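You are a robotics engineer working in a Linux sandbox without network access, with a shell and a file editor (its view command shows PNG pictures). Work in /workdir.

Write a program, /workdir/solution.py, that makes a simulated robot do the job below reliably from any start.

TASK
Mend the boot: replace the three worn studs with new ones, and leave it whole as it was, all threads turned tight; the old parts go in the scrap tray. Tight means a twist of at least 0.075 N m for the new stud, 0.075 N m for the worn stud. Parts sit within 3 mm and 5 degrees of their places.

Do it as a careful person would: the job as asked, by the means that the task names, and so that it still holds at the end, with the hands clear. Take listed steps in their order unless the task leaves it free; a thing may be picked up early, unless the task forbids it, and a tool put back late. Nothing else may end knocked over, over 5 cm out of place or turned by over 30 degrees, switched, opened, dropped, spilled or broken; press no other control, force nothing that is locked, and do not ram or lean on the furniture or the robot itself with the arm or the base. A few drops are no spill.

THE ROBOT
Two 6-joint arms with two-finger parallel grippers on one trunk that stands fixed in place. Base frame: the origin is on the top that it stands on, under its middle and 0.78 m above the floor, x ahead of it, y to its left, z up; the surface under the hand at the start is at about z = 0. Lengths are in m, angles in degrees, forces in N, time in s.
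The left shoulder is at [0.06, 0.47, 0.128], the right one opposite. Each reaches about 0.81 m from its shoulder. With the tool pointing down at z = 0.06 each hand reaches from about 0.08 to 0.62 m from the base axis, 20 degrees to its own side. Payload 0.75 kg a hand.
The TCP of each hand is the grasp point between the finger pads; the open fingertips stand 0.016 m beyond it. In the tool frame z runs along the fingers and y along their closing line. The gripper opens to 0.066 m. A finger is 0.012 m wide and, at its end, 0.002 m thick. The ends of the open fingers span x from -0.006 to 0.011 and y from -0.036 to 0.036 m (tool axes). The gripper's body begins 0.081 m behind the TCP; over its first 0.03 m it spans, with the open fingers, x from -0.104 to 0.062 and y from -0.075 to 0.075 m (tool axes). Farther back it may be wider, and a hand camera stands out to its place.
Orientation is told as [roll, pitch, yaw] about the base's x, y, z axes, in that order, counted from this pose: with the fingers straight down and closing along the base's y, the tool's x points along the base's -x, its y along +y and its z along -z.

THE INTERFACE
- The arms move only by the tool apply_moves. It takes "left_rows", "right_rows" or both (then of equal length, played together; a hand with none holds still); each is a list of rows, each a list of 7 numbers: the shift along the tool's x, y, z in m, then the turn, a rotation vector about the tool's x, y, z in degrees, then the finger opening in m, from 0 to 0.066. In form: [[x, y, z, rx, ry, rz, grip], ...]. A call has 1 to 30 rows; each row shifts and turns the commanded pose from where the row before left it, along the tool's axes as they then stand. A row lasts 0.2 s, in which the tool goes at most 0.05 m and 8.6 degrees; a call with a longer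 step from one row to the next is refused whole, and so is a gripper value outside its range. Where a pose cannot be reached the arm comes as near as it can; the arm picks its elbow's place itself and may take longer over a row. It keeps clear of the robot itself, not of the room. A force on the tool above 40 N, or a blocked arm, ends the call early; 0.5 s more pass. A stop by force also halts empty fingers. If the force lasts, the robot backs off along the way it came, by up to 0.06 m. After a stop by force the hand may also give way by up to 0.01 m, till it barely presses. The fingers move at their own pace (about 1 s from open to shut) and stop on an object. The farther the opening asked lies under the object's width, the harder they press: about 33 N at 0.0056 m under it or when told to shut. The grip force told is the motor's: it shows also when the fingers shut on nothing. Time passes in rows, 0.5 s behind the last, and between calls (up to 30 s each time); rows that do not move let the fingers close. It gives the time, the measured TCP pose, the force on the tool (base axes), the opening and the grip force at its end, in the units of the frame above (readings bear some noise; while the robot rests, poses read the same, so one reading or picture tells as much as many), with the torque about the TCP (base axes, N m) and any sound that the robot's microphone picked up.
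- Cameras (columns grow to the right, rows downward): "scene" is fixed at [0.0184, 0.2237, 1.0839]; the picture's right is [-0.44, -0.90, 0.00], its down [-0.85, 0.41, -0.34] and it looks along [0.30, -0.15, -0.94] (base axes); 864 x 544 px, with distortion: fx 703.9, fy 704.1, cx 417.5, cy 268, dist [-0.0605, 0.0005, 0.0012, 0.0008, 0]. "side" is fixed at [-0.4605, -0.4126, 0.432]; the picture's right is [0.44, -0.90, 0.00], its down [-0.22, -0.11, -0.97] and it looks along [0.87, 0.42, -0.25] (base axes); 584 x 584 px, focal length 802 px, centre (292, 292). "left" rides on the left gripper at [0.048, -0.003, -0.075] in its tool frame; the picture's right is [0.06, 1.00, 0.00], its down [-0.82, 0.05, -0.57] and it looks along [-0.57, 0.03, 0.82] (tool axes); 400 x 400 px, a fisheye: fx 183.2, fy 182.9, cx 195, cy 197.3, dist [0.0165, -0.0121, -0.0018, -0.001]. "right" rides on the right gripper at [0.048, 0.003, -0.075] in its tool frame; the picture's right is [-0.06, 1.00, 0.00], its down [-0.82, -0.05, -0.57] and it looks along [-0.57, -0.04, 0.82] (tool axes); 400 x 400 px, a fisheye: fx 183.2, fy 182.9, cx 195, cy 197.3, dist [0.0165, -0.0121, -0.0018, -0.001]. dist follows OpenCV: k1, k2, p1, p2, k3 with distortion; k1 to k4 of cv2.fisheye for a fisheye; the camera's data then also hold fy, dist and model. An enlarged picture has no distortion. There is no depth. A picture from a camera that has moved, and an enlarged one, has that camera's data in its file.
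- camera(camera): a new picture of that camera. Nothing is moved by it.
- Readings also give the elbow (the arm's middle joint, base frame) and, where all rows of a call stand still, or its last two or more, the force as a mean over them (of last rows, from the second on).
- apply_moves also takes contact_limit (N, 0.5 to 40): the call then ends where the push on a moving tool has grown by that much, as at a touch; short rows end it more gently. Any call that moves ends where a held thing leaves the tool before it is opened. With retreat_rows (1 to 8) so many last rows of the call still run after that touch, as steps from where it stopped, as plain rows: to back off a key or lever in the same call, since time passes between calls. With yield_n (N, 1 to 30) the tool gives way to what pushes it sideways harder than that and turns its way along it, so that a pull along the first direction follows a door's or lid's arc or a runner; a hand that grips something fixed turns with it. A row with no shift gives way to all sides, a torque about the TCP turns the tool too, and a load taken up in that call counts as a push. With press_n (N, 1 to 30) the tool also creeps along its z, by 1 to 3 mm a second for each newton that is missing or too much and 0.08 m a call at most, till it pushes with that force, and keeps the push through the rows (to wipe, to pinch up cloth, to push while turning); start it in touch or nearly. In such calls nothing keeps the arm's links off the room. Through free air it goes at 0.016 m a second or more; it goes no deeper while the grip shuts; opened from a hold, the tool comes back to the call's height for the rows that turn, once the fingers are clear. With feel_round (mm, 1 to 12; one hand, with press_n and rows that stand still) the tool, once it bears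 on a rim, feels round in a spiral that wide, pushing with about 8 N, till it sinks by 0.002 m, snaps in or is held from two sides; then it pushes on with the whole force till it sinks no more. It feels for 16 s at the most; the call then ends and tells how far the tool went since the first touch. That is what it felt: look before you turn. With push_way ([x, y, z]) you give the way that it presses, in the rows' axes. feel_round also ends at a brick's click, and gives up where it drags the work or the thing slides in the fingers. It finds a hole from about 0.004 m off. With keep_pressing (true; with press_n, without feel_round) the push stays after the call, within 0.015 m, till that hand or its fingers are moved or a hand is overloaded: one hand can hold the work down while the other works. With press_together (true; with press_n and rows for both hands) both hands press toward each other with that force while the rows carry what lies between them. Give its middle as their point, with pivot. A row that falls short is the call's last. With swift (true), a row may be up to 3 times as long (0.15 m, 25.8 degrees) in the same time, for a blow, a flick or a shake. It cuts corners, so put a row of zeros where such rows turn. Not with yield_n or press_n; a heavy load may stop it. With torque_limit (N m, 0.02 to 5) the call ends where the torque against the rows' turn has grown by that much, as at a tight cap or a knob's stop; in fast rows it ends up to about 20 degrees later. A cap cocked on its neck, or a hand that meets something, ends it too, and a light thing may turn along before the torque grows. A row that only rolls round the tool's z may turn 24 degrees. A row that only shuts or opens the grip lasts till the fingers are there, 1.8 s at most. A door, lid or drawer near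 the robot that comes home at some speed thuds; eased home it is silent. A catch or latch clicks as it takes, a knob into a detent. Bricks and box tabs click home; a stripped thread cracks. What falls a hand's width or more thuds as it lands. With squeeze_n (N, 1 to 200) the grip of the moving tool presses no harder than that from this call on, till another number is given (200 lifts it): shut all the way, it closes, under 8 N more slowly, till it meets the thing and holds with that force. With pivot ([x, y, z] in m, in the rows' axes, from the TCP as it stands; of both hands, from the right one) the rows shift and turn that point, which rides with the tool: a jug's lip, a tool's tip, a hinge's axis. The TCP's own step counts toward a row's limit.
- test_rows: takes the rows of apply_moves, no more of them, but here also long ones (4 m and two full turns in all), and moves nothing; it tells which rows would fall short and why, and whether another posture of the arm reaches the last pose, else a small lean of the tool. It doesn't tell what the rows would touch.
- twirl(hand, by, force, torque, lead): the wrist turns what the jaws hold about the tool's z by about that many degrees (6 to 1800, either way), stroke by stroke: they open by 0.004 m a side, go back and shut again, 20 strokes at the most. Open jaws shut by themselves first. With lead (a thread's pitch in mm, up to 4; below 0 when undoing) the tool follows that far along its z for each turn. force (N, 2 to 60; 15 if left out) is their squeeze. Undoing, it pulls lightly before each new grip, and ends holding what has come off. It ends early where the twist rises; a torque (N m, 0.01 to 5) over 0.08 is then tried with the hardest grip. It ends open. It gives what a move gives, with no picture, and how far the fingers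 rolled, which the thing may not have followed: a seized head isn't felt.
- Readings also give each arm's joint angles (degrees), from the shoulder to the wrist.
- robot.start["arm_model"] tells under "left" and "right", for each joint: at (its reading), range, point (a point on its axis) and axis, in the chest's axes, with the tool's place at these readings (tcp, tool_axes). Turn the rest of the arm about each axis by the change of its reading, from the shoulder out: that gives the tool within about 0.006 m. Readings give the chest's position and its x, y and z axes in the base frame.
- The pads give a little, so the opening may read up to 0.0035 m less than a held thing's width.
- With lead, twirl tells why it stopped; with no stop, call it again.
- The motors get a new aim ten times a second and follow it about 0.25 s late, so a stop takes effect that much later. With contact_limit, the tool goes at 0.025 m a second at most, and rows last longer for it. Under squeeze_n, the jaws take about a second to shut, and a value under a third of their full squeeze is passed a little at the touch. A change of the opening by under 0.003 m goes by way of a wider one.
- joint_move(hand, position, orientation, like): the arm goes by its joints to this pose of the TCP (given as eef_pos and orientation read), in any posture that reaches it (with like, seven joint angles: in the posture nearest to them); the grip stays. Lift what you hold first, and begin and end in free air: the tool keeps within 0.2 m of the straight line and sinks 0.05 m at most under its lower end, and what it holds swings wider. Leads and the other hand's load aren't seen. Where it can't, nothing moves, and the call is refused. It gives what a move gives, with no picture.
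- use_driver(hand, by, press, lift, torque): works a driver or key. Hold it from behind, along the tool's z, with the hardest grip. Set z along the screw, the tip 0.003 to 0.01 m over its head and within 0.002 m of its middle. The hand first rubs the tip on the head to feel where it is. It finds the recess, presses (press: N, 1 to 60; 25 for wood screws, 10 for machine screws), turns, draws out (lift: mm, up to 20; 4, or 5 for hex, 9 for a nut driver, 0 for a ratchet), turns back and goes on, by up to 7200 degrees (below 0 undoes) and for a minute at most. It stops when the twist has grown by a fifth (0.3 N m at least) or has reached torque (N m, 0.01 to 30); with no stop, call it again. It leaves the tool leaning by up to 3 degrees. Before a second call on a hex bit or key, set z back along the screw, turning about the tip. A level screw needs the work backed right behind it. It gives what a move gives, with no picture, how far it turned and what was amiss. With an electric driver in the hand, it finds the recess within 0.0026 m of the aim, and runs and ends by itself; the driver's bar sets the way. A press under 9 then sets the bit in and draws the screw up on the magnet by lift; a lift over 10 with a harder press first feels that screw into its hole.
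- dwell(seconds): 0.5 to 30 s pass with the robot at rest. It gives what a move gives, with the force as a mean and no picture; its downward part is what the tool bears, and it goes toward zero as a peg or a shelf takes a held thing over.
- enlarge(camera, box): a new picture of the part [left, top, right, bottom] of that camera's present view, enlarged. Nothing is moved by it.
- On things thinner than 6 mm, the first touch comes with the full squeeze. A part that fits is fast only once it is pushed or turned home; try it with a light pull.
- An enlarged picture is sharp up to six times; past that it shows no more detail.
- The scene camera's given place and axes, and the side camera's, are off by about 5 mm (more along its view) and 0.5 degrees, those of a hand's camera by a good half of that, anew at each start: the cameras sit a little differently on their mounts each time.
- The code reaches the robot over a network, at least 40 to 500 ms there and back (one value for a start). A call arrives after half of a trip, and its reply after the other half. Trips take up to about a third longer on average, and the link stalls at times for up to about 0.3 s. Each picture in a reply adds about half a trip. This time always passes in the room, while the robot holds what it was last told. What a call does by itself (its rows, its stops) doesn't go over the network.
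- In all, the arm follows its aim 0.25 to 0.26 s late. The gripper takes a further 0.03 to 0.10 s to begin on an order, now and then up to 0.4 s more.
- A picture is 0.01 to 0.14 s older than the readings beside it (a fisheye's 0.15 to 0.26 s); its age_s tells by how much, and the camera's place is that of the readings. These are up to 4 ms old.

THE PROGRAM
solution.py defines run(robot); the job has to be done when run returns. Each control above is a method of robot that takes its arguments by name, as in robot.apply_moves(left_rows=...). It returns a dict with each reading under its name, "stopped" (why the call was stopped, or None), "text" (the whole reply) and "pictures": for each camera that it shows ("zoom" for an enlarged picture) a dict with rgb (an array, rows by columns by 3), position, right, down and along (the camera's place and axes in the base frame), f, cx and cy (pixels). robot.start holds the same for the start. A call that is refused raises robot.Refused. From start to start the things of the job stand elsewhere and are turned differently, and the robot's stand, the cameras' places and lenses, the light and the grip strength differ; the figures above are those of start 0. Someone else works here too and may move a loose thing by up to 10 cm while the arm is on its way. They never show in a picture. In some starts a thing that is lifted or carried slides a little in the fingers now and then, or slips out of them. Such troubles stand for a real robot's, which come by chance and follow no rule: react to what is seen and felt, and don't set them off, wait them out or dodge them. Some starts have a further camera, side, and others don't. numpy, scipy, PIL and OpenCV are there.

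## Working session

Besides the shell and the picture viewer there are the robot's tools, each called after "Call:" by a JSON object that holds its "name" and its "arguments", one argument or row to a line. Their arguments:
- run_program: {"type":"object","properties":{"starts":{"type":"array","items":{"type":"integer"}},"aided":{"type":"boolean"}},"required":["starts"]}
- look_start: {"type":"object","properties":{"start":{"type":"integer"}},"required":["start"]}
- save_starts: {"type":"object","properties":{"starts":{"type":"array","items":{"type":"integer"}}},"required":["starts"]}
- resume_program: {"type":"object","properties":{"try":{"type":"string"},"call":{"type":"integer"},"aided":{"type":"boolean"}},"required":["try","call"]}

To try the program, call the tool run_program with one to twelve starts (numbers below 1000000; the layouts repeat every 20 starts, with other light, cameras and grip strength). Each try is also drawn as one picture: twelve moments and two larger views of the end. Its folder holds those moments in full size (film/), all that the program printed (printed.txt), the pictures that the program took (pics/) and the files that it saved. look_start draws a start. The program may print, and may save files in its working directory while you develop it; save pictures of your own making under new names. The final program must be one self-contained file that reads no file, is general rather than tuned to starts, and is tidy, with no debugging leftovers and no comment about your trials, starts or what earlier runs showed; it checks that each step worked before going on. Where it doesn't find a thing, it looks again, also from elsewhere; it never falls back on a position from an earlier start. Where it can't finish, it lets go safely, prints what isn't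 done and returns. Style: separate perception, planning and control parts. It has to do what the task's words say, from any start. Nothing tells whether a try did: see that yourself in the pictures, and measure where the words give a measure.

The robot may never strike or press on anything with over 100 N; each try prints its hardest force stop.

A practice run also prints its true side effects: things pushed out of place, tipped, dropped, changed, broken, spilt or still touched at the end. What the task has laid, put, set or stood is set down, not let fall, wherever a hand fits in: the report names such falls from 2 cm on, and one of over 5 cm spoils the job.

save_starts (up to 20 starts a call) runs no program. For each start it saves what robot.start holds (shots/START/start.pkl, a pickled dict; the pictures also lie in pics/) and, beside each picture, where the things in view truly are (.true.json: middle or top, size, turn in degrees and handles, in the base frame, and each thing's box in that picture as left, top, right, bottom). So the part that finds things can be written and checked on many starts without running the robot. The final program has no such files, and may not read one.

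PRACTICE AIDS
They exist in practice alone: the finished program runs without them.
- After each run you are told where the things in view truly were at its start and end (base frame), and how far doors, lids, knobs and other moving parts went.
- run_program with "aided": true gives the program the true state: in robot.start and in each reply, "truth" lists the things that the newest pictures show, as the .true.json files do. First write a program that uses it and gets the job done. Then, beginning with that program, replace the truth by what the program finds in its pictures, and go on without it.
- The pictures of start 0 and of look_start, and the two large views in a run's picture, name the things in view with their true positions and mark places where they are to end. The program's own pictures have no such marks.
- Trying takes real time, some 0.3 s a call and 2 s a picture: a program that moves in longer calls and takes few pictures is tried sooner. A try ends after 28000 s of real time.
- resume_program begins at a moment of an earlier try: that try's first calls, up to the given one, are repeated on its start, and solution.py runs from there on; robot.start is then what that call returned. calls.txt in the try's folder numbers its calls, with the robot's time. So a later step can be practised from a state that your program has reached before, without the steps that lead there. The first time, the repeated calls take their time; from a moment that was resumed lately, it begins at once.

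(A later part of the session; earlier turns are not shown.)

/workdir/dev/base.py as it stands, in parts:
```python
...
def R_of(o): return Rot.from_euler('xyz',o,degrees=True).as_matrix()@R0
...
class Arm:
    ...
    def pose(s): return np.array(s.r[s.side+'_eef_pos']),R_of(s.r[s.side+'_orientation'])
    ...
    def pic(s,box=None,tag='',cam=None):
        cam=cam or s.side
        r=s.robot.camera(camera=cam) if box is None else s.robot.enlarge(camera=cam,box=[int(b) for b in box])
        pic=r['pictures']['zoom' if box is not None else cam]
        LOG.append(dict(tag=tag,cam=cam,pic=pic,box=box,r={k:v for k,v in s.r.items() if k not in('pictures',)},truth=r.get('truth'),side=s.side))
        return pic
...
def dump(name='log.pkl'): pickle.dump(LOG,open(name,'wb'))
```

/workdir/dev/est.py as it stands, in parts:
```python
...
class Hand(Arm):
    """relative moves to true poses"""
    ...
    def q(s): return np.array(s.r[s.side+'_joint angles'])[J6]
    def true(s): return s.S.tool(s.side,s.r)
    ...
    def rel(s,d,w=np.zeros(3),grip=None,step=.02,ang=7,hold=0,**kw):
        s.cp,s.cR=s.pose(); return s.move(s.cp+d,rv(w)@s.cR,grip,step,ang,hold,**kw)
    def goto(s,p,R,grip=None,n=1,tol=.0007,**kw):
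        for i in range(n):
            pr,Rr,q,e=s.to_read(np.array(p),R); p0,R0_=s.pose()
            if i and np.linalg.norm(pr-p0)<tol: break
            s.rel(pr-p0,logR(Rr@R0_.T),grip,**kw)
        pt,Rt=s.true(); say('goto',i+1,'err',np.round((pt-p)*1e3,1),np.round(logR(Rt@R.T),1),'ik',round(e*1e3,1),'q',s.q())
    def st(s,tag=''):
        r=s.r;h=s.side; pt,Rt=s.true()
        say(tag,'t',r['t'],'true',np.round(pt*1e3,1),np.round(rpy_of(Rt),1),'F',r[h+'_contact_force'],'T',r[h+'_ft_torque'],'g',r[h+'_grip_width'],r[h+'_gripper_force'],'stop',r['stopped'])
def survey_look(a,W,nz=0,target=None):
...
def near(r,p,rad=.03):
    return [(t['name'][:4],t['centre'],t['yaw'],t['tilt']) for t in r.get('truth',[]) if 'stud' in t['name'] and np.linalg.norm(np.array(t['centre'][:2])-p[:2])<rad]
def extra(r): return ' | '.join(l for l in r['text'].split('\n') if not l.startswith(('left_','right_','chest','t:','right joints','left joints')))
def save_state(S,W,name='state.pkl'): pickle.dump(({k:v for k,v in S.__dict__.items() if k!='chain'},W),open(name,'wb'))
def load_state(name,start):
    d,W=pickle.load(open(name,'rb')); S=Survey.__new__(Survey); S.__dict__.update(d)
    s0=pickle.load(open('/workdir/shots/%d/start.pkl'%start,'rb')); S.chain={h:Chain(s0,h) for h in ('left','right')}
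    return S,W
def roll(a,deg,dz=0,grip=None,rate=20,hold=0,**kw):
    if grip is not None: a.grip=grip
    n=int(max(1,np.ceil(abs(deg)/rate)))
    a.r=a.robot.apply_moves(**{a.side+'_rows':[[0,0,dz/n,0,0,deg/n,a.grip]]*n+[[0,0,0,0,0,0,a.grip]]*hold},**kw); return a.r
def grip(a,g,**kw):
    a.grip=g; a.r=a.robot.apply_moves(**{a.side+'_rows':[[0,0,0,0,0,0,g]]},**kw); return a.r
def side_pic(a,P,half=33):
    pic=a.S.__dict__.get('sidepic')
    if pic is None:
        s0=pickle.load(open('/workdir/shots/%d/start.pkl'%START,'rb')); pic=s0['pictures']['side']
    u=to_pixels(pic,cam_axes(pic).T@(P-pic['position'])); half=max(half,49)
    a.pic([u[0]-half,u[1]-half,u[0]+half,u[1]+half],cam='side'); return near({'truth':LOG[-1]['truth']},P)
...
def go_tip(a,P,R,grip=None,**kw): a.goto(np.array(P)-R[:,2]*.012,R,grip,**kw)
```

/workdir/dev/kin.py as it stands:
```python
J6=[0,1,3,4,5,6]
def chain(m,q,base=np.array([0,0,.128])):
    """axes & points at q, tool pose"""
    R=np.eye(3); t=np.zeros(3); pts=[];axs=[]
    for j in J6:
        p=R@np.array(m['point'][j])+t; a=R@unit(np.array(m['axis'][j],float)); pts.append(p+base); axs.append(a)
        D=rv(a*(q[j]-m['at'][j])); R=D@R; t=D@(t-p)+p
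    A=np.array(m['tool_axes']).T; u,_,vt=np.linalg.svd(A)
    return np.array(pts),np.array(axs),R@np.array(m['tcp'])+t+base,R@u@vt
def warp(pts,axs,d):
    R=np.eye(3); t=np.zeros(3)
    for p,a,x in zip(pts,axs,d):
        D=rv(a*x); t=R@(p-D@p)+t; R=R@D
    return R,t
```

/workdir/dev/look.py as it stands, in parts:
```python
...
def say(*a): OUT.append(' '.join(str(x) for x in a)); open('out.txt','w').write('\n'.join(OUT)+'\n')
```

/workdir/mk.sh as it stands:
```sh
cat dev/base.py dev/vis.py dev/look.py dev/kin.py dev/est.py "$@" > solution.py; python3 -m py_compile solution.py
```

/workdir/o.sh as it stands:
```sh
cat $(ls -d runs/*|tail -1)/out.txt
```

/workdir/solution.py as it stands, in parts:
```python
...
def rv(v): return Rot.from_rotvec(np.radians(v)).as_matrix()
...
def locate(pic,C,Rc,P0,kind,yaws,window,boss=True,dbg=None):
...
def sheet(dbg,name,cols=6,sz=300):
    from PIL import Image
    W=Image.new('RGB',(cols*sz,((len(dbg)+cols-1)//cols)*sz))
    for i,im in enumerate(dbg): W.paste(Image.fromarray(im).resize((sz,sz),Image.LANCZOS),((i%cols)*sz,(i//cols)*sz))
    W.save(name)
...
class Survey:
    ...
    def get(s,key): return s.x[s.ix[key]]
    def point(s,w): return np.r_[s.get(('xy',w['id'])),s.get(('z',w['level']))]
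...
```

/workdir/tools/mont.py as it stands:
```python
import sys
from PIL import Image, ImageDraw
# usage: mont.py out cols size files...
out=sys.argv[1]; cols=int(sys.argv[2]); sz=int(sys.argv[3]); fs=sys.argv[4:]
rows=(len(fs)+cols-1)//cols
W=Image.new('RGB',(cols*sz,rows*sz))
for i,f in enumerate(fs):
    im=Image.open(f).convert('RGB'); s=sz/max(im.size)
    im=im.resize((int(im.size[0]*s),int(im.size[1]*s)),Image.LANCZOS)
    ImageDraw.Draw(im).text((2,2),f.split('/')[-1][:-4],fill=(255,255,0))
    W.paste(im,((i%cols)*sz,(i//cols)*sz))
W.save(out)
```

View /tmp/m.png

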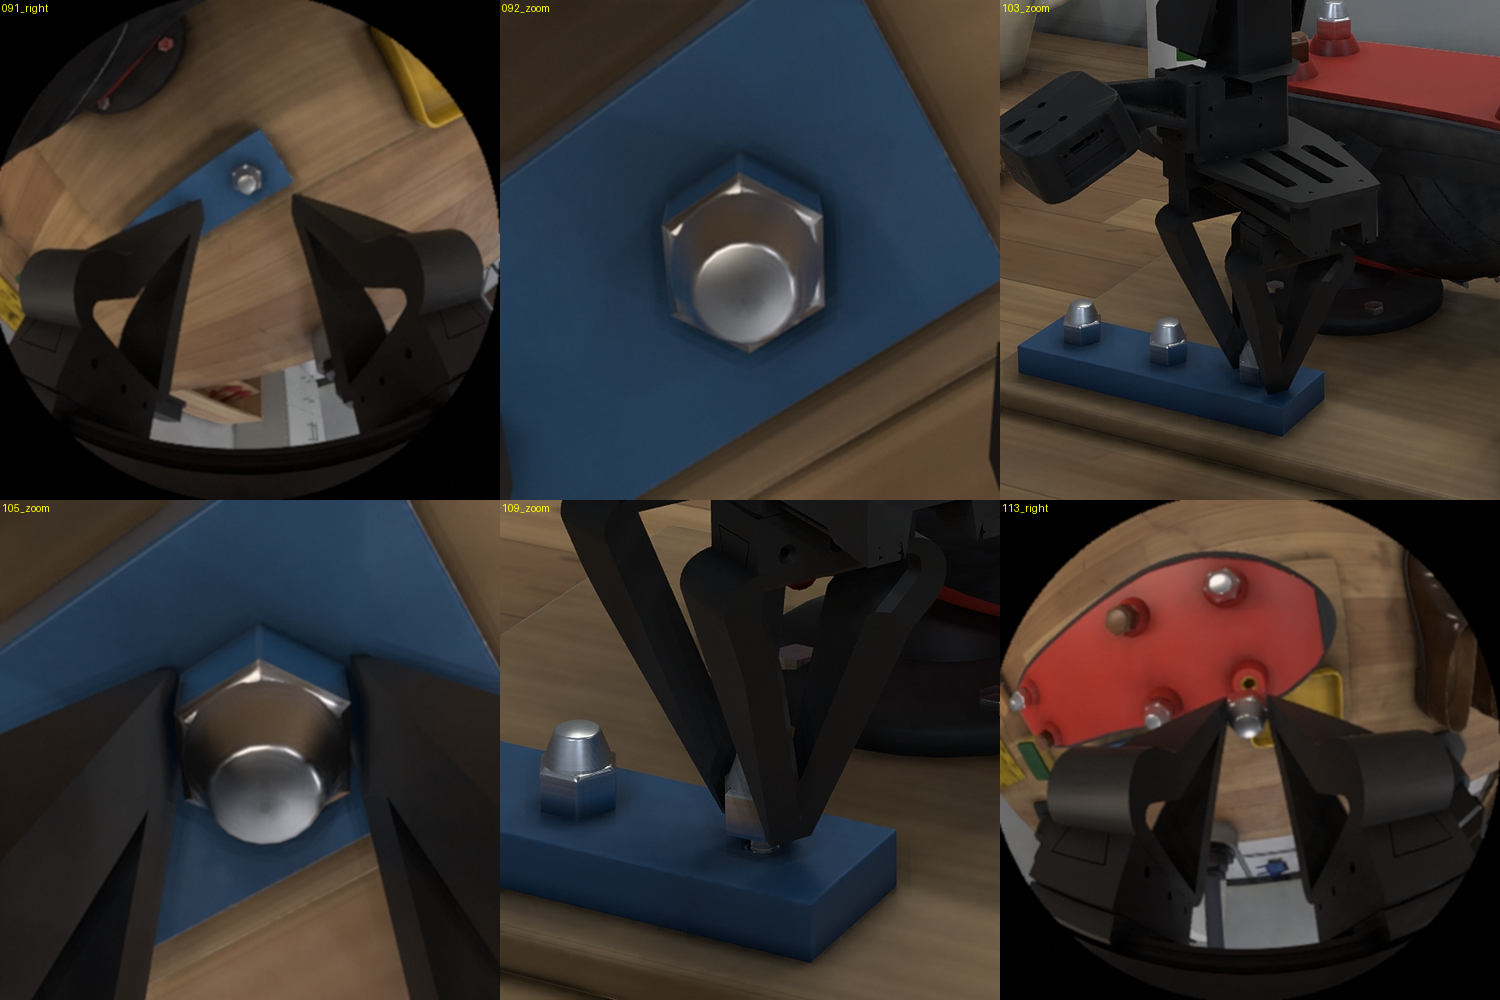

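```bash
cd /workdir && head -14 runs/009_start0/out.txt | cut -c1-220; python3 - <<'E'
from PIL import Image
a=Image.open('runs/009_start0/pics/022_zoom.png'); print(a.size)
b=Image.open('runs/009_start0/pics/109_zoom.png'); print(b.size)
W=Image.new('RGB',(1400,700)); W.paste(a.resize((700,700),Image.LANCZOS),(0,0)); W.paste(b.resize((700,700),Image.LANCZOS),(700,0)); W.save('/tmp/m.png')
E
```

```text
goto 1 err [-1.2  0.   5.4] [ 0.1 -0.3 -0.2] ik 0.0 q [47.7 14.3 71.5 -0.1 93.9 17.8]
  look {0: 0.5, 1: 1.3, 2: 2.1, 3: 0.5, 6: 1.3, 7: 1.4, 8: 0.3} resid [ 0.   -0.01 -0.    0.01  0.01 -0.  ] mount [ 0.1 -2.6  0.3 -0.2  0.   0. ] sd [2.7 2.8 2.8]
finger 0.87 [-0.4171 -1.6477]
finger 0.81 [ 0.1189 -1.7707]
finger-only mount [-1.6789 -2.5139  0.0259] was [ 0.1112 -2.5821  0.3312]
goto 1 err [ 1.4 -0.2 -0.7] [ 0.5 -0.2  0.4] ik 0.0 q [ 49.2  15.5  78.2  -5.3  86.8 137. ]
  look {0: 0.2, 1: 0.2, 2: 0.4, 3: 0.4, 6: 0.1} resid [-0.08  0.05  0.02  0.04  0.04 -0.  ] mount [-2.  -2.  -0.1  0.   0.2  0.2] sd [0.3 0.3 0.2]
goto 3 err [-0.8  0.3 -2.2] [-0.2  0.3 -0. ] ik 0.0 q [ 49.5  16.3  78.8  -5.6  86.5 138. ]
goto 3 err [-0.4 -0.1 -0.5] [ 0.1 -0.2 -0.1] ik 0.0 q [ 49.5  16.3  81.7  -5.7  83.2 138. ]
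down t 15.9 true [ 351.6 -151.1  161. ] [  0.2   0.1 -90.1] F [0.6, 1.7, 1.2] T [-0.15, 0.09, 0.01] g 0.0279 0.0 stop None
[('worn', [0.352, -0.151, 0.145], 180.0, 0)]
undo 0 0.0182 t 20.6 true [ 352.2 -151.3  161.3] [ -0.2   0.  149.5] F [-0.4, -1.5, 5.1] T [0.16, 0.05, 0.03] g 0.0156 18.3 stop None
[('worn', [0.352, -0.151, 0.145], 29.0, 0)]
undo 1 0.0159 t 29.0 true [ 352.6 -151.6  161.2] [ -0.2   0.  149.5] F [0.7, -0.9, -2.0] T [0.1, 0.06, -0.05] g 0.0159 17.2 stop None
(584, 584)
(584, 584)
```

View /tmp/m.png

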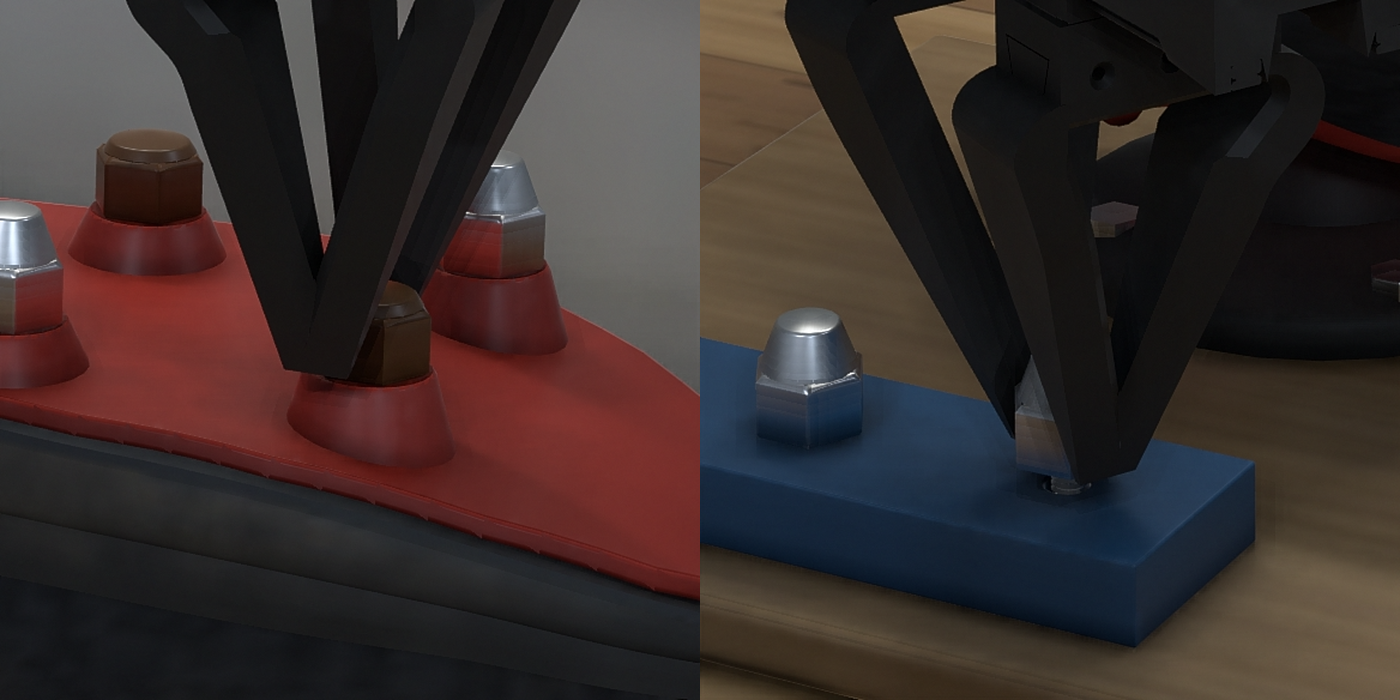

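```bash
cd /workdir && cat > dev/e7.py <<'E'
START=0
def run(robot):
    S,W=load_state('/workdir/runs/009_start0/state.pkl',0)
    S.looks=S.looks[:2]; W[6]['kind']='new'
    a=Hand(robot,'right',S); a.seen=True; a.grip=.04; P=W[0]['p']; Q=W[6]['p']; R=R_of([0,0,180])
    a.goto(Q+[0,0,.075],R,.066); survey_look(a,W,3,6)
    go_tip(a,Q+[0,0,.028],R,.028,n=3)
    go_tip(a,Q+[0,0,.010],R,.028,n=5,step=.005); a.st('down'); say(side_pic(a,Q+[0,0,.02]))
    grip(a,0,squeeze_n=20); a.st('shut'); say(near(a.r,Q)); a.pic([150,130,240,220],tag='held')
    p,R1=a.true(); S.inhand=R1.T@(Q-p); say('inhand',S.inhand)
    a.rel(np.array([0,0,.02]),step=.004); a.st('lift'); say(near(a.r,Q)); W[6]['kind']='gone'
    a.goto(Q+[0,0,.18],R)
    R=R_of([0,0,120])
    a.goto(P+[0,0,.06],R); survey_look(a,W,2); a.pic([150,130,240,220],tag='held'); say(near(a.r,P))
    a.goto(P+[0,0,.011]-R@S.inhand,R,n=5); a.st('hover'); say(side_pic(a,P))
    save_state(S,W)
    for k in range(3):
        a.r=robot.apply_moves(right_rows=[[0,0,.001,0,0,0,0]]*10,contact_limit=4); a.st('touch'); say(extra(a.r)); say(near(a.r,P))
        if a.r['stopped']: break
    say(side_pic(a,P))
    for k in range(4):
        roll(a,60,.00017,rate=15,press_n=5); a.st('turn'); say(extra(a.r)); say(near(a.r,P))
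    say(side_pic(a,P))
    z0=a.pose()[0][2]; roll(a,0,-.007,hold=2); a.st('pull'); say(extra(a.r),near(a.r,P))
    dump()
E
sh mk.sh dev/e7.py
```

```text
(no output)
```

Call:
{"name": "resume_program", "arguments": {
  "try": "009_start0",
  "call": 70,
  "aided": true
}}

```text
start 0: the program ran to its end; ended at 150 s after 36 calls; force stops 0; side effects: stud is still touched; picture: runs/010_start0/film.png
truly, at the start (base frame, m): new stud middle [0.405, 0.035, 0.148], turned 180.0 degrees; new stud middle [0.255, 0.09, 0.032], turned 180.0 degrees; new stud middle [0.255, 0.043, 0.032], turned 180.0 degrees; new stud middle [0.35, -0.091, 0.148], turned 180.0 degrees; new stud middle [0.412, -0.151, 0.148], turned 180.0 degrees; new stud middle [0.255, -0.004, 0.032], turned 180.0 degrees; worn stud middle [0.36, 0.035, 0.145], turned 180.0 degrees; worn stud middle [0.414, -0.091, 0.145], turned 180.0 degrees; worn stud middle [0.352, -0.151, 0.145], turned 180.0 degrees; scrap tray top [0.268, -0.19, 0.016], turned 180.0 degrees; black football boot middle [0.383, -0.071, 0.078], turned 180.0 degrees; scrap tray middle [0.268, -0.19, 0.023], turned 180.0 degrees; iron last middle [0.33, -0.07, 0.051], turned 180.0 degrees; microfibre cloth middle [0.37, 0.57, 0.006]; sponge middle [0.29, 0.3, 0.016]; nail brush middle [0.45, 0.3, 0.017], turned 10.0 degrees
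truly, at the end (base frame, m): new stud middle [0.405, 0.035, 0.148], turned -180.0 degrees; new stud middle [0.255, 0.09, 0.032], turned -180.0 degrees; new stud middle [0.255, 0.043, 0.032], turned -180.0 degrees; new stud middle [0.35, -0.091, 0.148], turned -180.0 degrees; new stud middle [0.412, -0.151, 0.148], turned -180.0 degrees; new stud middle [0.352, -0.151, 0.153], turned -120.0 degrees; worn stud middle [0.36, 0.035, 0.145], turned -180.0 degrees; worn stud middle [0.414, -0.091, 0.145], turned -180.0 degrees; worn stud middle [0.258, -0.187, 0.026], turned 51.0 degrees; scrap tray top [0.268, -0.19, 0.016], turned -180.0 degrees; black football boot middle [0.384, -0.071, 0.078], turned -180.0 degrees; scrap tray middle [0.268, -0.19, 0.023], turned -180.0 degrees; iron last middle [0.33, -0.07, 0.051], turned -180.0 degrees; loafer middle [0.36, -0.42, 0.042], turned 0.0 degrees; microfibre cloth middle [0.37, 0.57, 0.006]; middle drawer of the bench middle [0.19, -0.05, -0.127], slid to 0.0 (shut 0.0, open 0.36)
truly, parts that move: middle drawer of the bench slides from 0 (shut) to 360 (open) mm: 0 at the start, 0 to 0 on the way, 0 at the end
```

```bash
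cd /workdir && sh o.sh | cut -c1-400; python3 tools/mont.py /tmp/m.png 4 380 $(ls runs/010_start0/pics/*.png | grep -v 000_ | tail -16)
```

```text
goto 1 err [-2.4 -0.9 -6.6] [-0.3  0.  -0.2] ik 0.0 q [  69.4   34.2   67.1   -5.8   80.8 -112.1]
  look {6: 0.6, 7: 0.3, 8: 0.8} resid [-0.48  0.04  0.02  0.01  0.27  0.13] mount [-1.9 -2.1  0.2  0.   0.1  0.2] sd [0.3 0.2 0.2]
goto 3 err [-0.1  0.1 -1.2] [-0.2  0.  -0.2] ik 0.0 q [  69.    35.6   70.    -5.7   76.1 -112.3]
goto 3 err [ 0.4 -0.2 -0. ] [ 0.2 -0.2 -0. ] ik 0.0 q [  69.    36.3   72.1   -5.8   72.9 -112.4]
down t 124.6 true [255.7  -4.2  47.7] [ -0.2   0.2 180. ] F [-0.2, 1.3, 1.8] T [-0.14, 0.14, -0.05] g 0.0283 0.2 stop None
[('new ', [0.255, -0.004, 0.032], 180.0, 0)]
shut t 126.2 true [254.7  -4.   46.3] [  -0.2   -0.1 -179.9] F [0.6, 3.4, 7.9] T [-0.19, 0.12, -0.02] g 0.0154 17.4 stop None
[('new ', [0.255, -0.004, 0.032], -180.0, 0)]
inhand [0.0006 0.0001 0.0206]
lift t 128.2 true [253.8  -5.4  50.3] [   0.6   -0.3 -179.7] F [2.2, 4.4, -7.2] T [0.35, -0.12, 0.03] g 0.0154 16.6 stop None
[('new ', [0.254, -0.005, 0.036], -180.0, 0)]
goto 1 err [-0.1 -2.   3.1] [-0.3  0.1  0.4] ik 0.0 q [  68.9   33.8   45.    -5.6  102.9 -113. ]
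goto 1 err [-0.2  0.7  1.1] [0.2 0.4 0.2] ik 0.0 q [ 49.2  16.2  74.1  -5.3  91.3 -72.5]
  look {1: 4.2, 3: 0.5, 7: 0.2} resid [ 0.29 -0.13  0.01 -0.05 -0.14 -0.12] mount [-1.8 -2.1  0.2  0.   0.   0.2] sd [0.2 0.2 0.2]
[('new ', [0.353, -0.153, 0.188], 120.0, 1)]
goto 5 err [-0.3 -0.1  0.1] [-0.  -0.2  0. ] ik 0.0 q [ 49.5  16.2  79.7  -5.8  85.4 -72.1]
hover t 139.5 true [ 351.2 -150.4  172.8] [ -0.2   0.2 120. ] F [-4.3, -4.8, -2.6] T [0.08, -0.1, 0.03] g 0.0154 17.6 stop None
[('new ', [0.353, -0.153, 0.159], 120.0, 1)]
touch t 142.6 true [ 352.8 -148.6  168.1] [ -0.7  -0.  120. ] F [-0.6, -1.4, -0.3] T [0.13, -0.2, 0.02] g 0.0154 17.7 stop stopped in row 10 (right hand): the force on the tool changed by as much as was asked; the commanded pose now lies on the row's line, as far along as the tool got
stopped in row 10 (right hand): the force on the tool changed by as much as was asked; the commanded pose now lies on the row's line, as far along as the tool got
[('new ', [0.354, -0.151, 0.154], 120.0, 1)]
[('new ', [0.354, -0.151, 0.154], 120.0, 1)]
turn t 144.3 true [ 353.1 -148.7  167.6] [-0.2 -0.9 60.1] F [0.8, 0.0, 14.6] T [-0.14, 0.24, 0.03] g 0.0154 16.9 stop None

[('new ', [0.352, -0.151, 0.153], 60.0, 0)]
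turn t 145.7 true [ 354.3 -150.9  167.2] [ 0.5 -0.6  0.4] F [-1.1, -2.8, 9.9] T [0.03, 0.02, 0.02] g 0.0154 17.6 stop None

[('new ', [0.352, -0.151, 0.153], 1.0, 0)]
turn t 147.1 true [ 353.3 -152.9  167. ] [  0.1  -0.1 -59.7] F [-5.4, -7.7, 10.3] T [-0.05, -0.05, 0.05] g 0.0154 17.2 stop None

[('new ', [0.352, -0.151, 0.153], -60.0, 0)]
turn t 148.6 true [ 350.9 -153.   166.5] [  -0.1   -0.4 -119.4] F [-6.1, -8.1, 8.1] T [-0.15, -0.01, 0.05] g 0.0154 17.2 stop None

[('new ', [0.352, -0.151, 0.153], -119.0, 0)]
[('new ', [0.352, -0.151, 0.153], -120.0, 0)]
pull t 150.0 true [ 351.  -152.8  166.6] [  -0.2   -0.6 -119.6] F [-7.2, -9.6, -3.7] T [0.04, -0.18, 0.06] g 0.0154 17.4 stop None
 [('new ', [0.352, -0.151, 0.153], -120.0, 0)]
```

View /tmp/m.png

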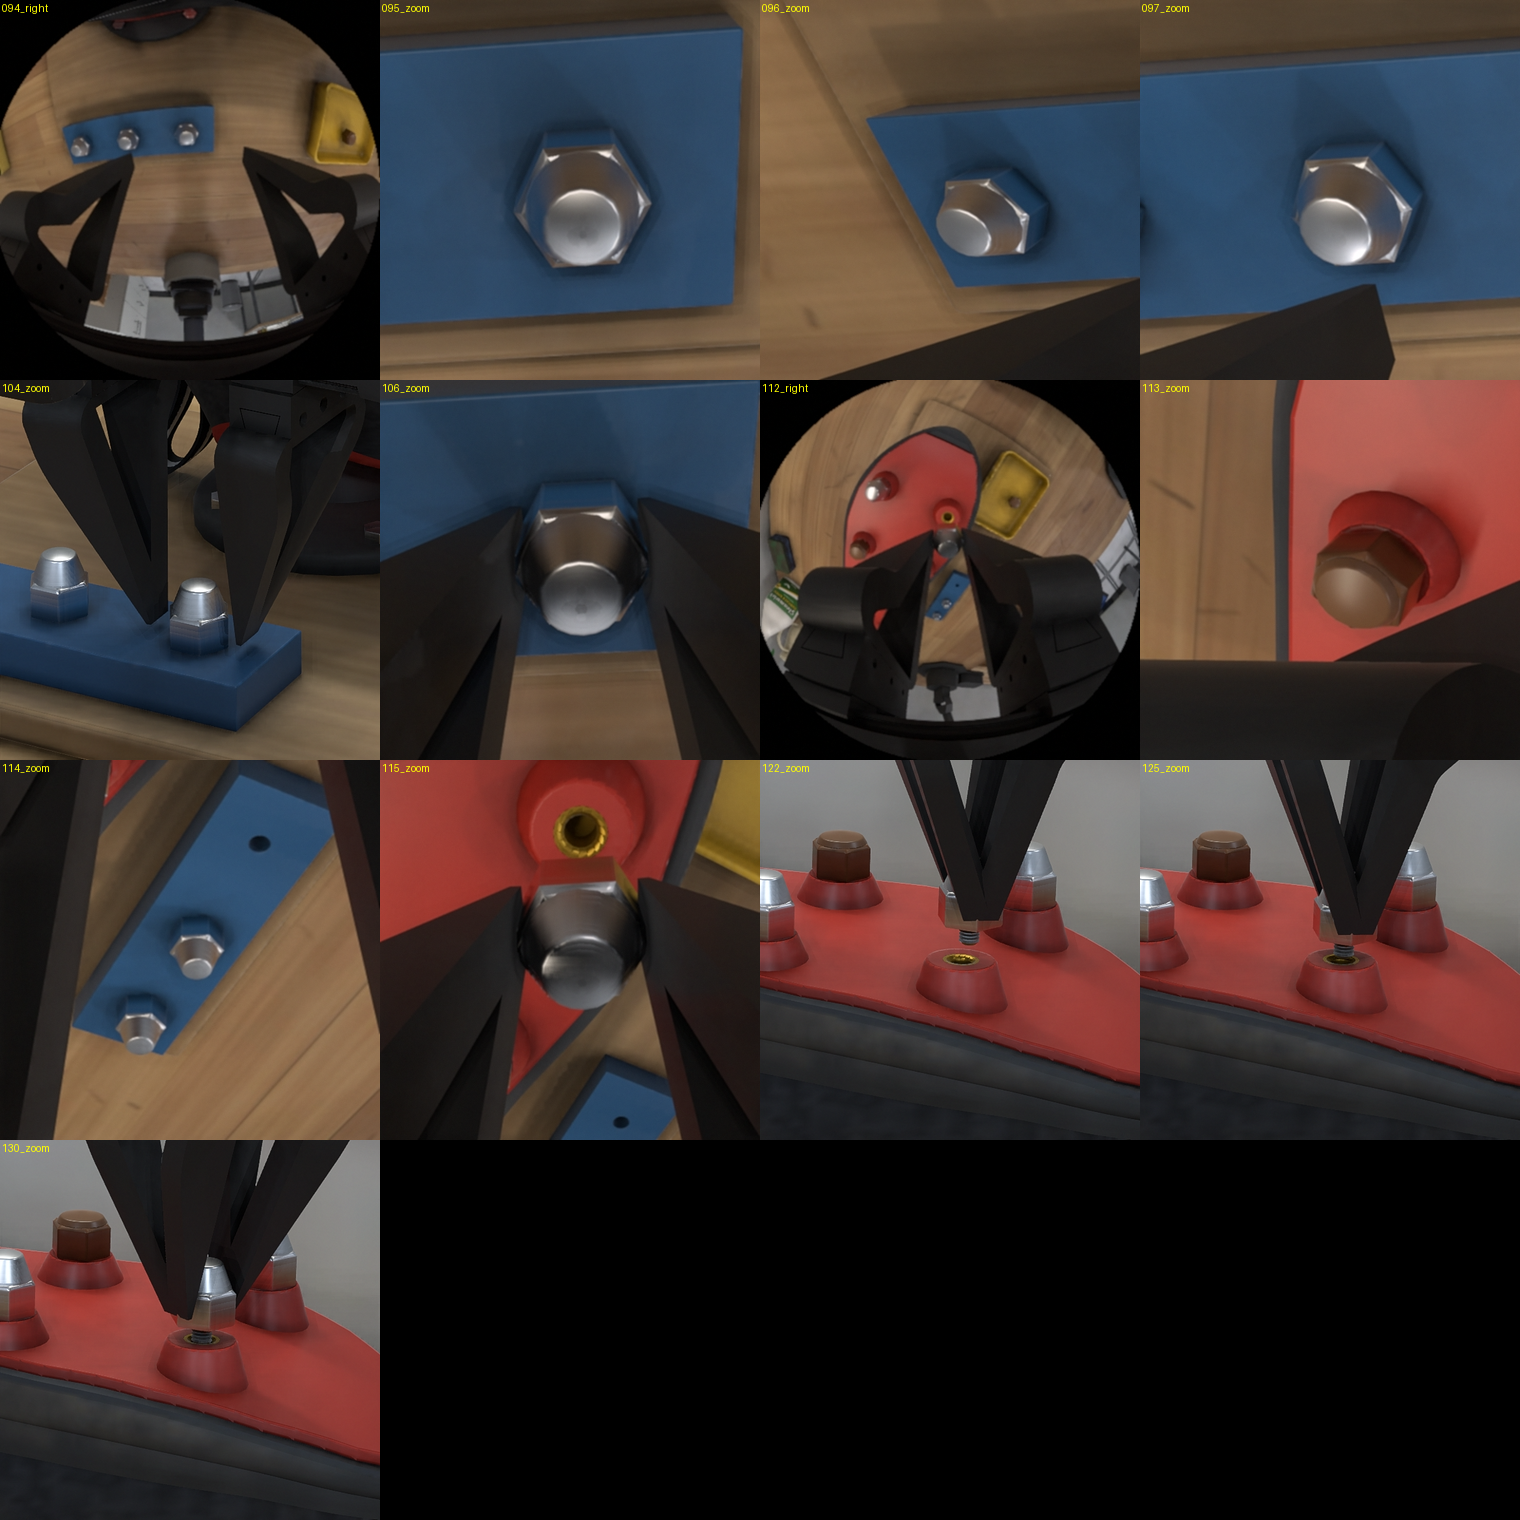

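```bash
cd /workdir && cat > dev/t6.py <<'E'
import sys; sys.path.insert(0,'/workdir')
from solution import *
for run_ in ('009','010'):
    L=pickle.load(open('runs/%s_start0/log.pkl'%run_,'rb')); S,W=load_state('runs/%s_start0/state.pkl'%run_,0); h='right'
    m=S.get((h,'mount')); C=S.mount[h][0]+m[:3]; Rc=rv(m[3:])@S.mount[h][1]; dbg=[]
    F=np.diag([1,-1,-1.])
    for l in L:
        if l['tag']=='held':
            o=locate(l['pic'],F@C,F@Rc,F@np.array([0,0,.0206]),'new',np.arange(0,60,7.5),5,False,dbg)
            d=Rc@o['ray']; ref=np.array([0,0,.0206])+F@o['ref']; t=(ref[2]-C[2])/d[2]; D=np.linalg.norm(ref-C)/(1+o['size'])
            print(run_,'score %.2f yaw %.0f size %.3f'%(o['score'],o['yaw'],o['size']),(C+t*d)*1e3,'by size',(C+D*d-F@o['ref'])*1e3)
    for key in [(h,'bias'),(h,'flex'),(h,'mount')]: print(key,S.get(key))
    for l in S.looks: print(l['q'],S.get(l['key'])*[1e3,1e3,1e3,1,1,1],{i:round(o['res'],1) for i,o in l['obs'].items()})
    print([S.point(w)*1e3 for w in W])
    sheet(dbg,'/tmp/m%s.png'%run_,3,400)
E
python3 dev/t6.py
```

```text
009 score 0.60 yaw -2 size 0.032 [ 0.7265 -0.1003  7.1   ] by size [ 1.9949 -0.0554 18.3065]
009 score 0.55 yaw 2 size 0.030 [ 0.6707 -0.2237  7.1   ] by size [ 1.8493 -0.1788 18.4715]
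009 score 0.57 yaw 42 size 0.026 [ 0.8596 -0.1023  7.1   ] by size [ 1.8304 -0.0679 18.8397]
('right', 'bias') [-1.8312  0.2571  1.5943  5.6264 -1.4968 -0.2267]
('right', 'flex') [ 0.     -0.3264  0.0418  0.5381 -0.045   0.    ]
('right', 'mount') [-0.0018 -0.0018 -0.0001  0.0771  0.1162  0.2276]
[47.7 14.3 71.6 -0.1 93.9 17.8] [ 0.1903 -0.1003 -0.0042 -0.0508 -0.041   0.0327] {0: np.float64(1.1), 1: np.float64(1.4), 2: np.float64(2.9), 3: np.float64(1.2), 6: np.float64(1.7), 7: np.float64(1.3), 8: np.float64(0.7)}
[ 49.2  15.5  78.2  -5.3  86.7 137. ] [ 0.0921  0.1832 -0.1314  0.0832 -0.068   0.0128] {0: np.float64(0.3), 1: np.float64(0.6), 2: np.float64(0.6), 3: np.float64(0.2), 6: np.float64(0.2)}
[ 69.4  33.9  67.6  -6.1  79.6 -82. ] [-0.3506 -0.1925  0.063  -0.103   0.2103  0.0694] {6: np.float64(1.0)}
[  49.3   16.7   74.1   -5.4   91.1 -122.3] [ 0.1318 -0.0805  0.1168  0.0633 -0.0677 -0.0535] {1: np.float64(0.1), 2: np.float64(0.9), 3: np.float64(1.1), 4: np.float64(0.3), 5: np.float64(0.5)}
[array([ 351.7046, -150.9523,  141.0335]), array([ 411.8957, -151.1267,  141.0335]), array([349.9229, -90.9299, 141.0335]), array([414.118 , -90.8801, 141.0335]), array([360.0068,  34.9902, 141.0335]), array([404.9309,  34.933 , 141.0335]), array([255.2842,  -3.8388,  25.8249]), array([254.9642,  42.965 ,  25.8249]), array([255.1091,  90.0298,  25.8249])]
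010 score 0.57 yaw 32 size -0.001 [ 1.2228 -0.1623  7.1   ] by size [ 0.8844 -0.1732 21.2172]
010 score 0.53 yaw 30 size 0.009 [ 2.2429 -0.1704  7.1   ] by size [ 2.1523 -0.1734 20.769 ]
('right', 'bias') [-1.7521 -1.1344  1.3722  5.569  -1.3387 -0.2443]
('right', 'flex') [ 0.     -0.0651  0.0411  0.6117 -0.0796  0.    ]
('right', 'mount') [-0.0018 -0.0021  0.0002  0.0319  0.0304  0.1923]
[47.7 14.3 71.6 -0.1 93.9 17.8] [ 0.1196 -0.1935 -0.0553 -0.0798 -0.0069 -0.08  ] {0: np.float64(1.0), 1: np.float64(1.1), 2: np.float64(2.6), 3: np.float64(1.3), 6: np.float64(0.8), 7: np.float64(1.4), 8: np.float64(0.2)}
[ 49.2  15.5  78.2  -5.3  86.7 137. ] [ 0.2096 -0.0016  0.0469  0.0658 -0.0691 -0.0096] {0: np.float64(0.2), 1: np.float64(0.1), 2: np.float64(0.9), 3: np.float64(0.7), 6: np.float64(0.4)}
[  69.4   34.2   67.    -5.9   80.9 -112.1] [-0.6078  0.0272  0.028   0.0057  0.3419  0.1613] {6: np.float64(0.8), 7: np.float64(0.4), 8: np.float64(1.1)}
[ 49.2  16.2  74.1  -5.3  91.3 -72.5] [ 0.2896 -0.1301  0.009  -0.0479 -0.1375 -0.125 ] {1: np.float64(4.2), 3: np.float64(0.5), 7: np.float64(0.2)}
[array([ 351.7158, -150.7632,  141.141 ]), array([ 411.8167, -151.0241,  141.141 ]), array([349.8268, -90.9366, 141.141 ]), array([414.0065, -90.7666, 141.141 ]), array([360.   ,  35.   , 141.141]), array([405.   ,  35.   , 141.141]), array([255.1501,  -4.424 ,  25.6182]), array([255.1377,  43.0467,  25.6182]), array([255.3354,  90.1658,  25.6182])]
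```

View /tmp/m010.png

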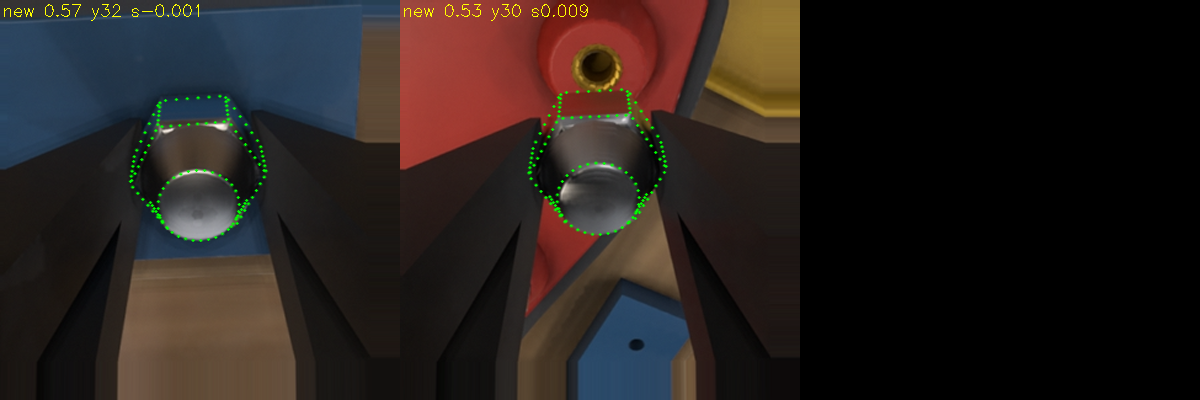

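```bash
cd /workdir && tail -3 runs/010_start0/calls.txt; cat > dev/e8.py <<'E'
START=0
def run(robot):
    S,W=load_state('/workdir/runs/010_start0/state.pkl',0)
    a=Hand(robot,'right',S); a.seen=True; P=W[0]['p']
    grip(a,.027); a.st('open'); say(near(a.r,P))
    for k in range(12):
        roll(a,-240)
        go_tip(a,P+[0,0,.0085+.005-k*.00067],R_of([0,0,120]),n=3,step=.005)
        grip(a,0,squeeze_n=20); g=a.r['right_grip_width']; y0=a.q()[5]
        roll(a,240,.00067,rate=20,torque_limit=.06); a.st('do %d %.4f turned %.0f'%(k,g,a.q()[5]-y0)); say(near(a.r,P))
        if a.r['stopped']: break
        grip(a,.027)
    save_state(S,W)
    say(side_pic(a,P))
    grip(a,0,squeeze_n=200)
    for k in range(24):
        if a.q()[5]>168: break
        roll(a,5,0,hold=2); say(k,a.q()[5],a.r['right_ft_torque'],a.r['right_grip_width'],a.r['right_gripper_force'],near(a.r,P),extra(a.r))
    dump()
E
sh mk.sh dev/e8.py
```

```text
104 148.6 s apply_moves
105 148.8 s enlarge
106 150.0 s apply_moves
```

Call:
{"name": "resume_program", "arguments": {
  "try": "010_start0",
  "call": 106,
  "aided": true
}}

```text
start 0: the program ran to its end; ended at 284 s after 85 calls; force stops 0; side effects: stud is still touched; picture: runs/011_start0/film.png
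truly, at the start (base frame, m): new stud middle [0.405, 0.035, 0.148], turned 180.0 degrees; new stud middle [0.255, 0.09, 0.032], turned 180.0 degrees; new stud middle [0.255, 0.043, 0.032], turned 180.0 degrees; new stud middle [0.35, -0.091, 0.148], turned 180.0 degrees; new stud middle [0.412, -0.151, 0.148], turned 180.0 degrees; new stud middle [0.255, -0.004, 0.032], turned 180.0 degrees; worn stud middle [0.36, 0.035, 0.145], turned 180.0 degrees; worn stud middle [0.414, -0.091, 0.145], turned 180.0 degrees; worn stud middle [0.352, -0.151, 0.145], turned 180.0 degrees; scrap tray top [0.268, -0.19, 0.016], turned 180.0 degrees; black football boot middle [0.383, -0.071, 0.078], turned 180.0 degrees; scrap tray middle [0.268, -0.19, 0.023], turned 180.0 degrees; iron last middle [0.33, -0.07, 0.051], turned 180.0 degrees; microfibre cloth middle [0.37, 0.57, 0.006]; sponge middle [0.29, 0.3, 0.016]; nail brush middle [0.45, 0.3, 0.017], turned 10.0 degrees
truly, at the end (base frame, m): new stud middle [0.406, 0.036, 0.148], turned -180.0 degrees; new stud middle [0.256, 0.09, 0.032], turned -180.0 degrees; new stud middle [0.256, 0.043, 0.032], turned -180.0 degrees; new stud middle [0.352, -0.09, 0.148], turned -180.0 degrees; new stud middle [0.414, -0.15, 0.148], turned -180.0 degrees; new stud middle [0.354, -0.15, 0.148], turned 102.0 degrees; worn stud middle [0.361, 0.036, 0.145], turned -180.0 degrees; worn stud middle [0.416, -0.09, 0.145], turned -180.0 degrees; worn stud middle [0.26, -0.186, 0.026], turned 51.0 degrees; scrap tray top [0.27, -0.189, 0.016], turned -180.0 degrees; black football boot middle [0.385, -0.069, 0.078], turned -180.0 degrees; scrap tray middle [0.27, -0.189, 0.023], turned -180.0 degrees; iron last middle [0.332,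 -0.069, 0.051], turned -180.0 degrees; loafer middle [0.36, -0.42, 0.042], turned 0.0 degrees; middle drawer of the bench middle [0.19, -0.05, -0.127], slid to 0.0 (shut 0.0, open 0.36); microfibre cloth middle [0.37, 0.57, 0.006]
truly, parts that move: middle drawer of the bench slides from 0 (shut) to 360 (open) mm: 0 at the start, 0 to 0 on the way, 0 at the end
```

```bash
cd /workdir && sh o.sh | cut -c1-300
```

```text
open t 150.3 true [ 350.9 -150.7  166.3] [  -0.3   -0.6 -120. ] F [-3.5, -2.0, -1.7] T [-0.19, 0.14, 0.01] g 0.0269 0.0 stop None
[('new ', [0.352, -0.151, 0.153], -120.0, 0)]
goto 3 err [-0.6  0.2 -3. ] [-0.2  0.3  0.2] ik 0.0 q [ 49.4  16.7  80.8  -5.6  84.3 -72.3]
do 0 0.0160 turned 239 t 160.7 true [ 351.5 -150.7  163.1] [   0.1   -0.  -119.2] F [4.9, 8.0, 1.2] T [-0.21, 0.01, 0.03] g 0.016 19.1 stop None
[('new ', [0.352, -0.151, 0.152], 1.0, 0)]
goto 3 err [ 0.2 -0.1  1.2] [ 0.1  0.  -0. ] ik 0.0 q [ 49.2  16.4  80.5  -5.5  84.5 -72.3]
do 1 0.0158 turned 240 t 173.5 true [ 352.  -150.1  166.8] [   0.2    0.2 -119.5] F [3.2, 3.9, 0.5] T [-0.1, 0.05, 0.01] g 0.0158 19.4 stop None
[('new ', [0.352, -0.151, 0.152], 121.0, 0)]
goto 3 err [-0.   0.1  0.8] [ 0.1 -0.2 -0.1] ik 0.0 q [ 49.4  16.3  80.7  -5.7  84.1 -72.1]
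do 2 0.0157 turned 240 t 185.9 true [ 352.  -150.1  165. ] [   0.2    0.2 -119.7] F [2.7, 3.3, 0.7] T [-0.01, 0.09, -0.03] g 0.0157 18.6 stop None
[('new ', [0.352, -0.151, 0.151], -119.0, 0)]
goto 2 err [-0.4 -0.5  0. ] [-0.   0.1  0.2] ik 0.0 q [ 49.3  16.4  81.   -5.6  84.  -72.4]
do 3 0.0157 turned 239 t 196.7 true [ 352.1 -149.8  163.9] [  -0.     0.4 -119.2] F [3.9, 3.4, -0.3] T [-0.04, 0.07, -0.01] g 0.0157 18.9 stop None
[('new ', [0.352, -0.151, 0.15], 1.0, 0)]
goto 2 err [-0.3 -0.2 -0.6] [0.  0.  0.5] ik 0.0 q [ 49.3  16.4  81.2  -5.6  83.7 -72.8]
do 4 0.0157 turned 239 t 206.6 true [ 352.1 -150.   162.9] [   0.1    0.2 -118.8] F [1.2, 1.9, 0.1] T [-0.16, -0.1, 0.02] g 0.0157 19.9 stop None
[('new ', [0.352, -0.151, 0.15], 122.0, 0)]
goto 3 err [-0.2 -0.3 -0.7] [0.1 0.1 0. ] ik 0.0 q [ 49.3  16.5  81.2  -5.5  83.8 -72.3]
do 5 0.0158 turned 240 t 219.6 true [ 352.  -150.2  162.2] [   0.1    0.  -119.7] F [0.9, 0.9, 0.4] T [-0.12, 0.11, 0.01] g 0.0158 17.6 stop None
[('new ', [0.352, -0.151, 0.149], -119.0, 0)]
goto 3 err [-0.5 -0.3 -1.4] [-0.2  0.1  0.1] ik 0.0 q [ 49.4  16.6  81.3  -5.7  83.7 -72.2]
do 6 0.0157 turned 239 t 231.0 true [ 351.7 -150.1  161.3] [   0.1    0.  -119.1] F [3.1, 1.0, -0.1] T [-0.06, -0.06, 0.05] g 0.0155 17.5 stop None
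[('new ', [0.352, -0.151, 0.148], 1.0, 0)]
goto 3 err [ 0.9 -0.3 -0.4] [0.1 0.  0.1] ik 0.0 q [ 49.2  16.6  81.3  -5.6  83.5 -72.5]
do 7 0.0159 turned 240 t 243.6 true [ 352.  -150.1  161. ] [   0.3    0.3 -119.1] F [1.3, 0.4, 1.0] T [-0.14, 0.06, 0.04] g 0.0159 17.5 stop None
[('new ', [0.352, -0.151, 0.148], 122.0, 0)]
goto 3 err [-0.7 -0.5  1. ] [0.  0.2 0.2] ik 0.0 q [ 49.3  16.4  81.4  -5.5  83.7 -72.5]
do 8 0.0159 turned 16 t 252.7 true [ 351.9 -151.5  162.3] [  0.   -0.  104.3] F [-1.2, -1.8, -0.6] T [0.08, 0.03, -0.15] g 0.0159 17.4 stop stopped in row 3 (right hand): the torque grew by the amount asked; the commanded pose is now the measured one
[('new ', [0.352, -0.151, 0.148], 103.0, 0)]
[('new ', [0.352, -0.151, 0.148], 103.0, 0)]
0 -53.9 [0.06, -0.03, 0.15] 0.0154 33.1 [('new ', [0.352, -0.151, 0.148], 102.0, 0)] 
1 -49.8 [-0.01, 0.16, 0.34] 0.0155 33.1 [('new ', [0.352, -0.151, 0.148], 102.0, 0)] 
2 -45.2 [0.01, 0.12, 0.39] 0.0161 33.1 [('new ', [0.352, -0.151, 0.148], 102.0, 0)] 
3 -40.0 [-0.02, 0.02, 0.34] 0.0165 33.2 [('new ', [0.352, -0.151, 0.148], 102.0, 0)] 
4 -34.4 [0.12, -0.03, 0.29] 0.0169 33.3 [('new ', [0.352, -0.151, 0.148], 102.0, 0)] 
5 -29.5 [-0.09, -0.19, 0.26] 0.017 32.7 [('new ', [0.352, -0.151, 0.148], 102.0, 0)] 
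6 -23.8 [-0.07, 0.06, 0.15] 0.0162 32.7 [('new ', [0.352, -0.151, 0.148], 102.0, 0)] 
7 -18.8 [-0.08, 0.03, 0.15] 0.0152 32.9 [('new ', [0.352, -0.151, 0.148], 102.0, 0)] 
8 -14.1 [-0.12, 0.05, 0.19] 0.0148 33.3 [('new ', [0.352, -0.151, 0.148], 102.0, 0)] 
9 -9.4 [-0.24, 0.1, 0.25] 0.0141 33.8 [('new ', [0.352, -0.151, 0.148], 102.0, 0)] 
10 -4.2 [-0.1, 0.04, 0.23] 0.0136 33.0 [('new ', [0.352, -0.151, 0.148], 102.0, 0)] 
11 0.7 [-0.19, 0.02, 0.27] 0.0134 33.3 [('new ', [0.352, -0.151, 0.148], 102.0, 0)] 
12 3.5 [-0.08, 0.16, 0.57] 0.0131 33.6 [('new ', [0.352, -0.151, 0.148], 102.0, 0)] 
13 12.3 [-0.17, 0.06, 0.02] 0.008 32.7 [('new ', [0.352, -0.151, 0.148], 102.0, 0)] 
14 17.0 [0.19, -0.04, -0.02] 0.0001 22.6 [('new ', [0.354, -0.15, 0.148], 102.0, 0)] stopped in row 3 (right hand): the held thing left the tool; the commanded pose is now the measured one
15 21.8 [-0.05, -0.04, -0.02] 0.0001 22.8 [('new ', [0.354, -0.15, 0.148], 102.0, 0)] 
16 26.5 [0.04, -0.05, -0.02] 0.0001 22.4 [('new ', [0.354, -0.15, 0.148], 102.0, 0)] 
17 31.7 [0.11, -0.13, 0.06] 0.0001 22.8 [('new ', [0.354, -0.15, 0.148], 102.0, 0)] 
18 36.4 [-0.05, 0.0, 0.03] 0.0001 22.4 [('new ', [0.354, -0.15, 0.148], 102.0, 0)] 
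19 41.5 [-0.09, 0.12, -0.02] 0.0001 22.5 [('new ', [0.354, -0.15, 0.148], 102.0, 0)] 
20 46.3 [-0.05, 0.03, 0.04] 0.0001 22.5 [('new ', [0.354, -0.15, 0.148], 102.0, 0)] 
21 51.8 [0.08, 0.05, 0.04] 0.0001 22.6 [('new ', [0.354, -0.15, 0.148], 102.0, 0)] 
22 56.6 [0.01, 0.1, -0.02] 0.0001 22.3 [('new ', [0.354, -0.15, 0.148], 102.0, 0)] 
23 61.9 [0.07, -0.02, 0.03] 0.0001 22.4 [('new ', [0.354, -0.15, 0.148], 102.0, 0)] 
```

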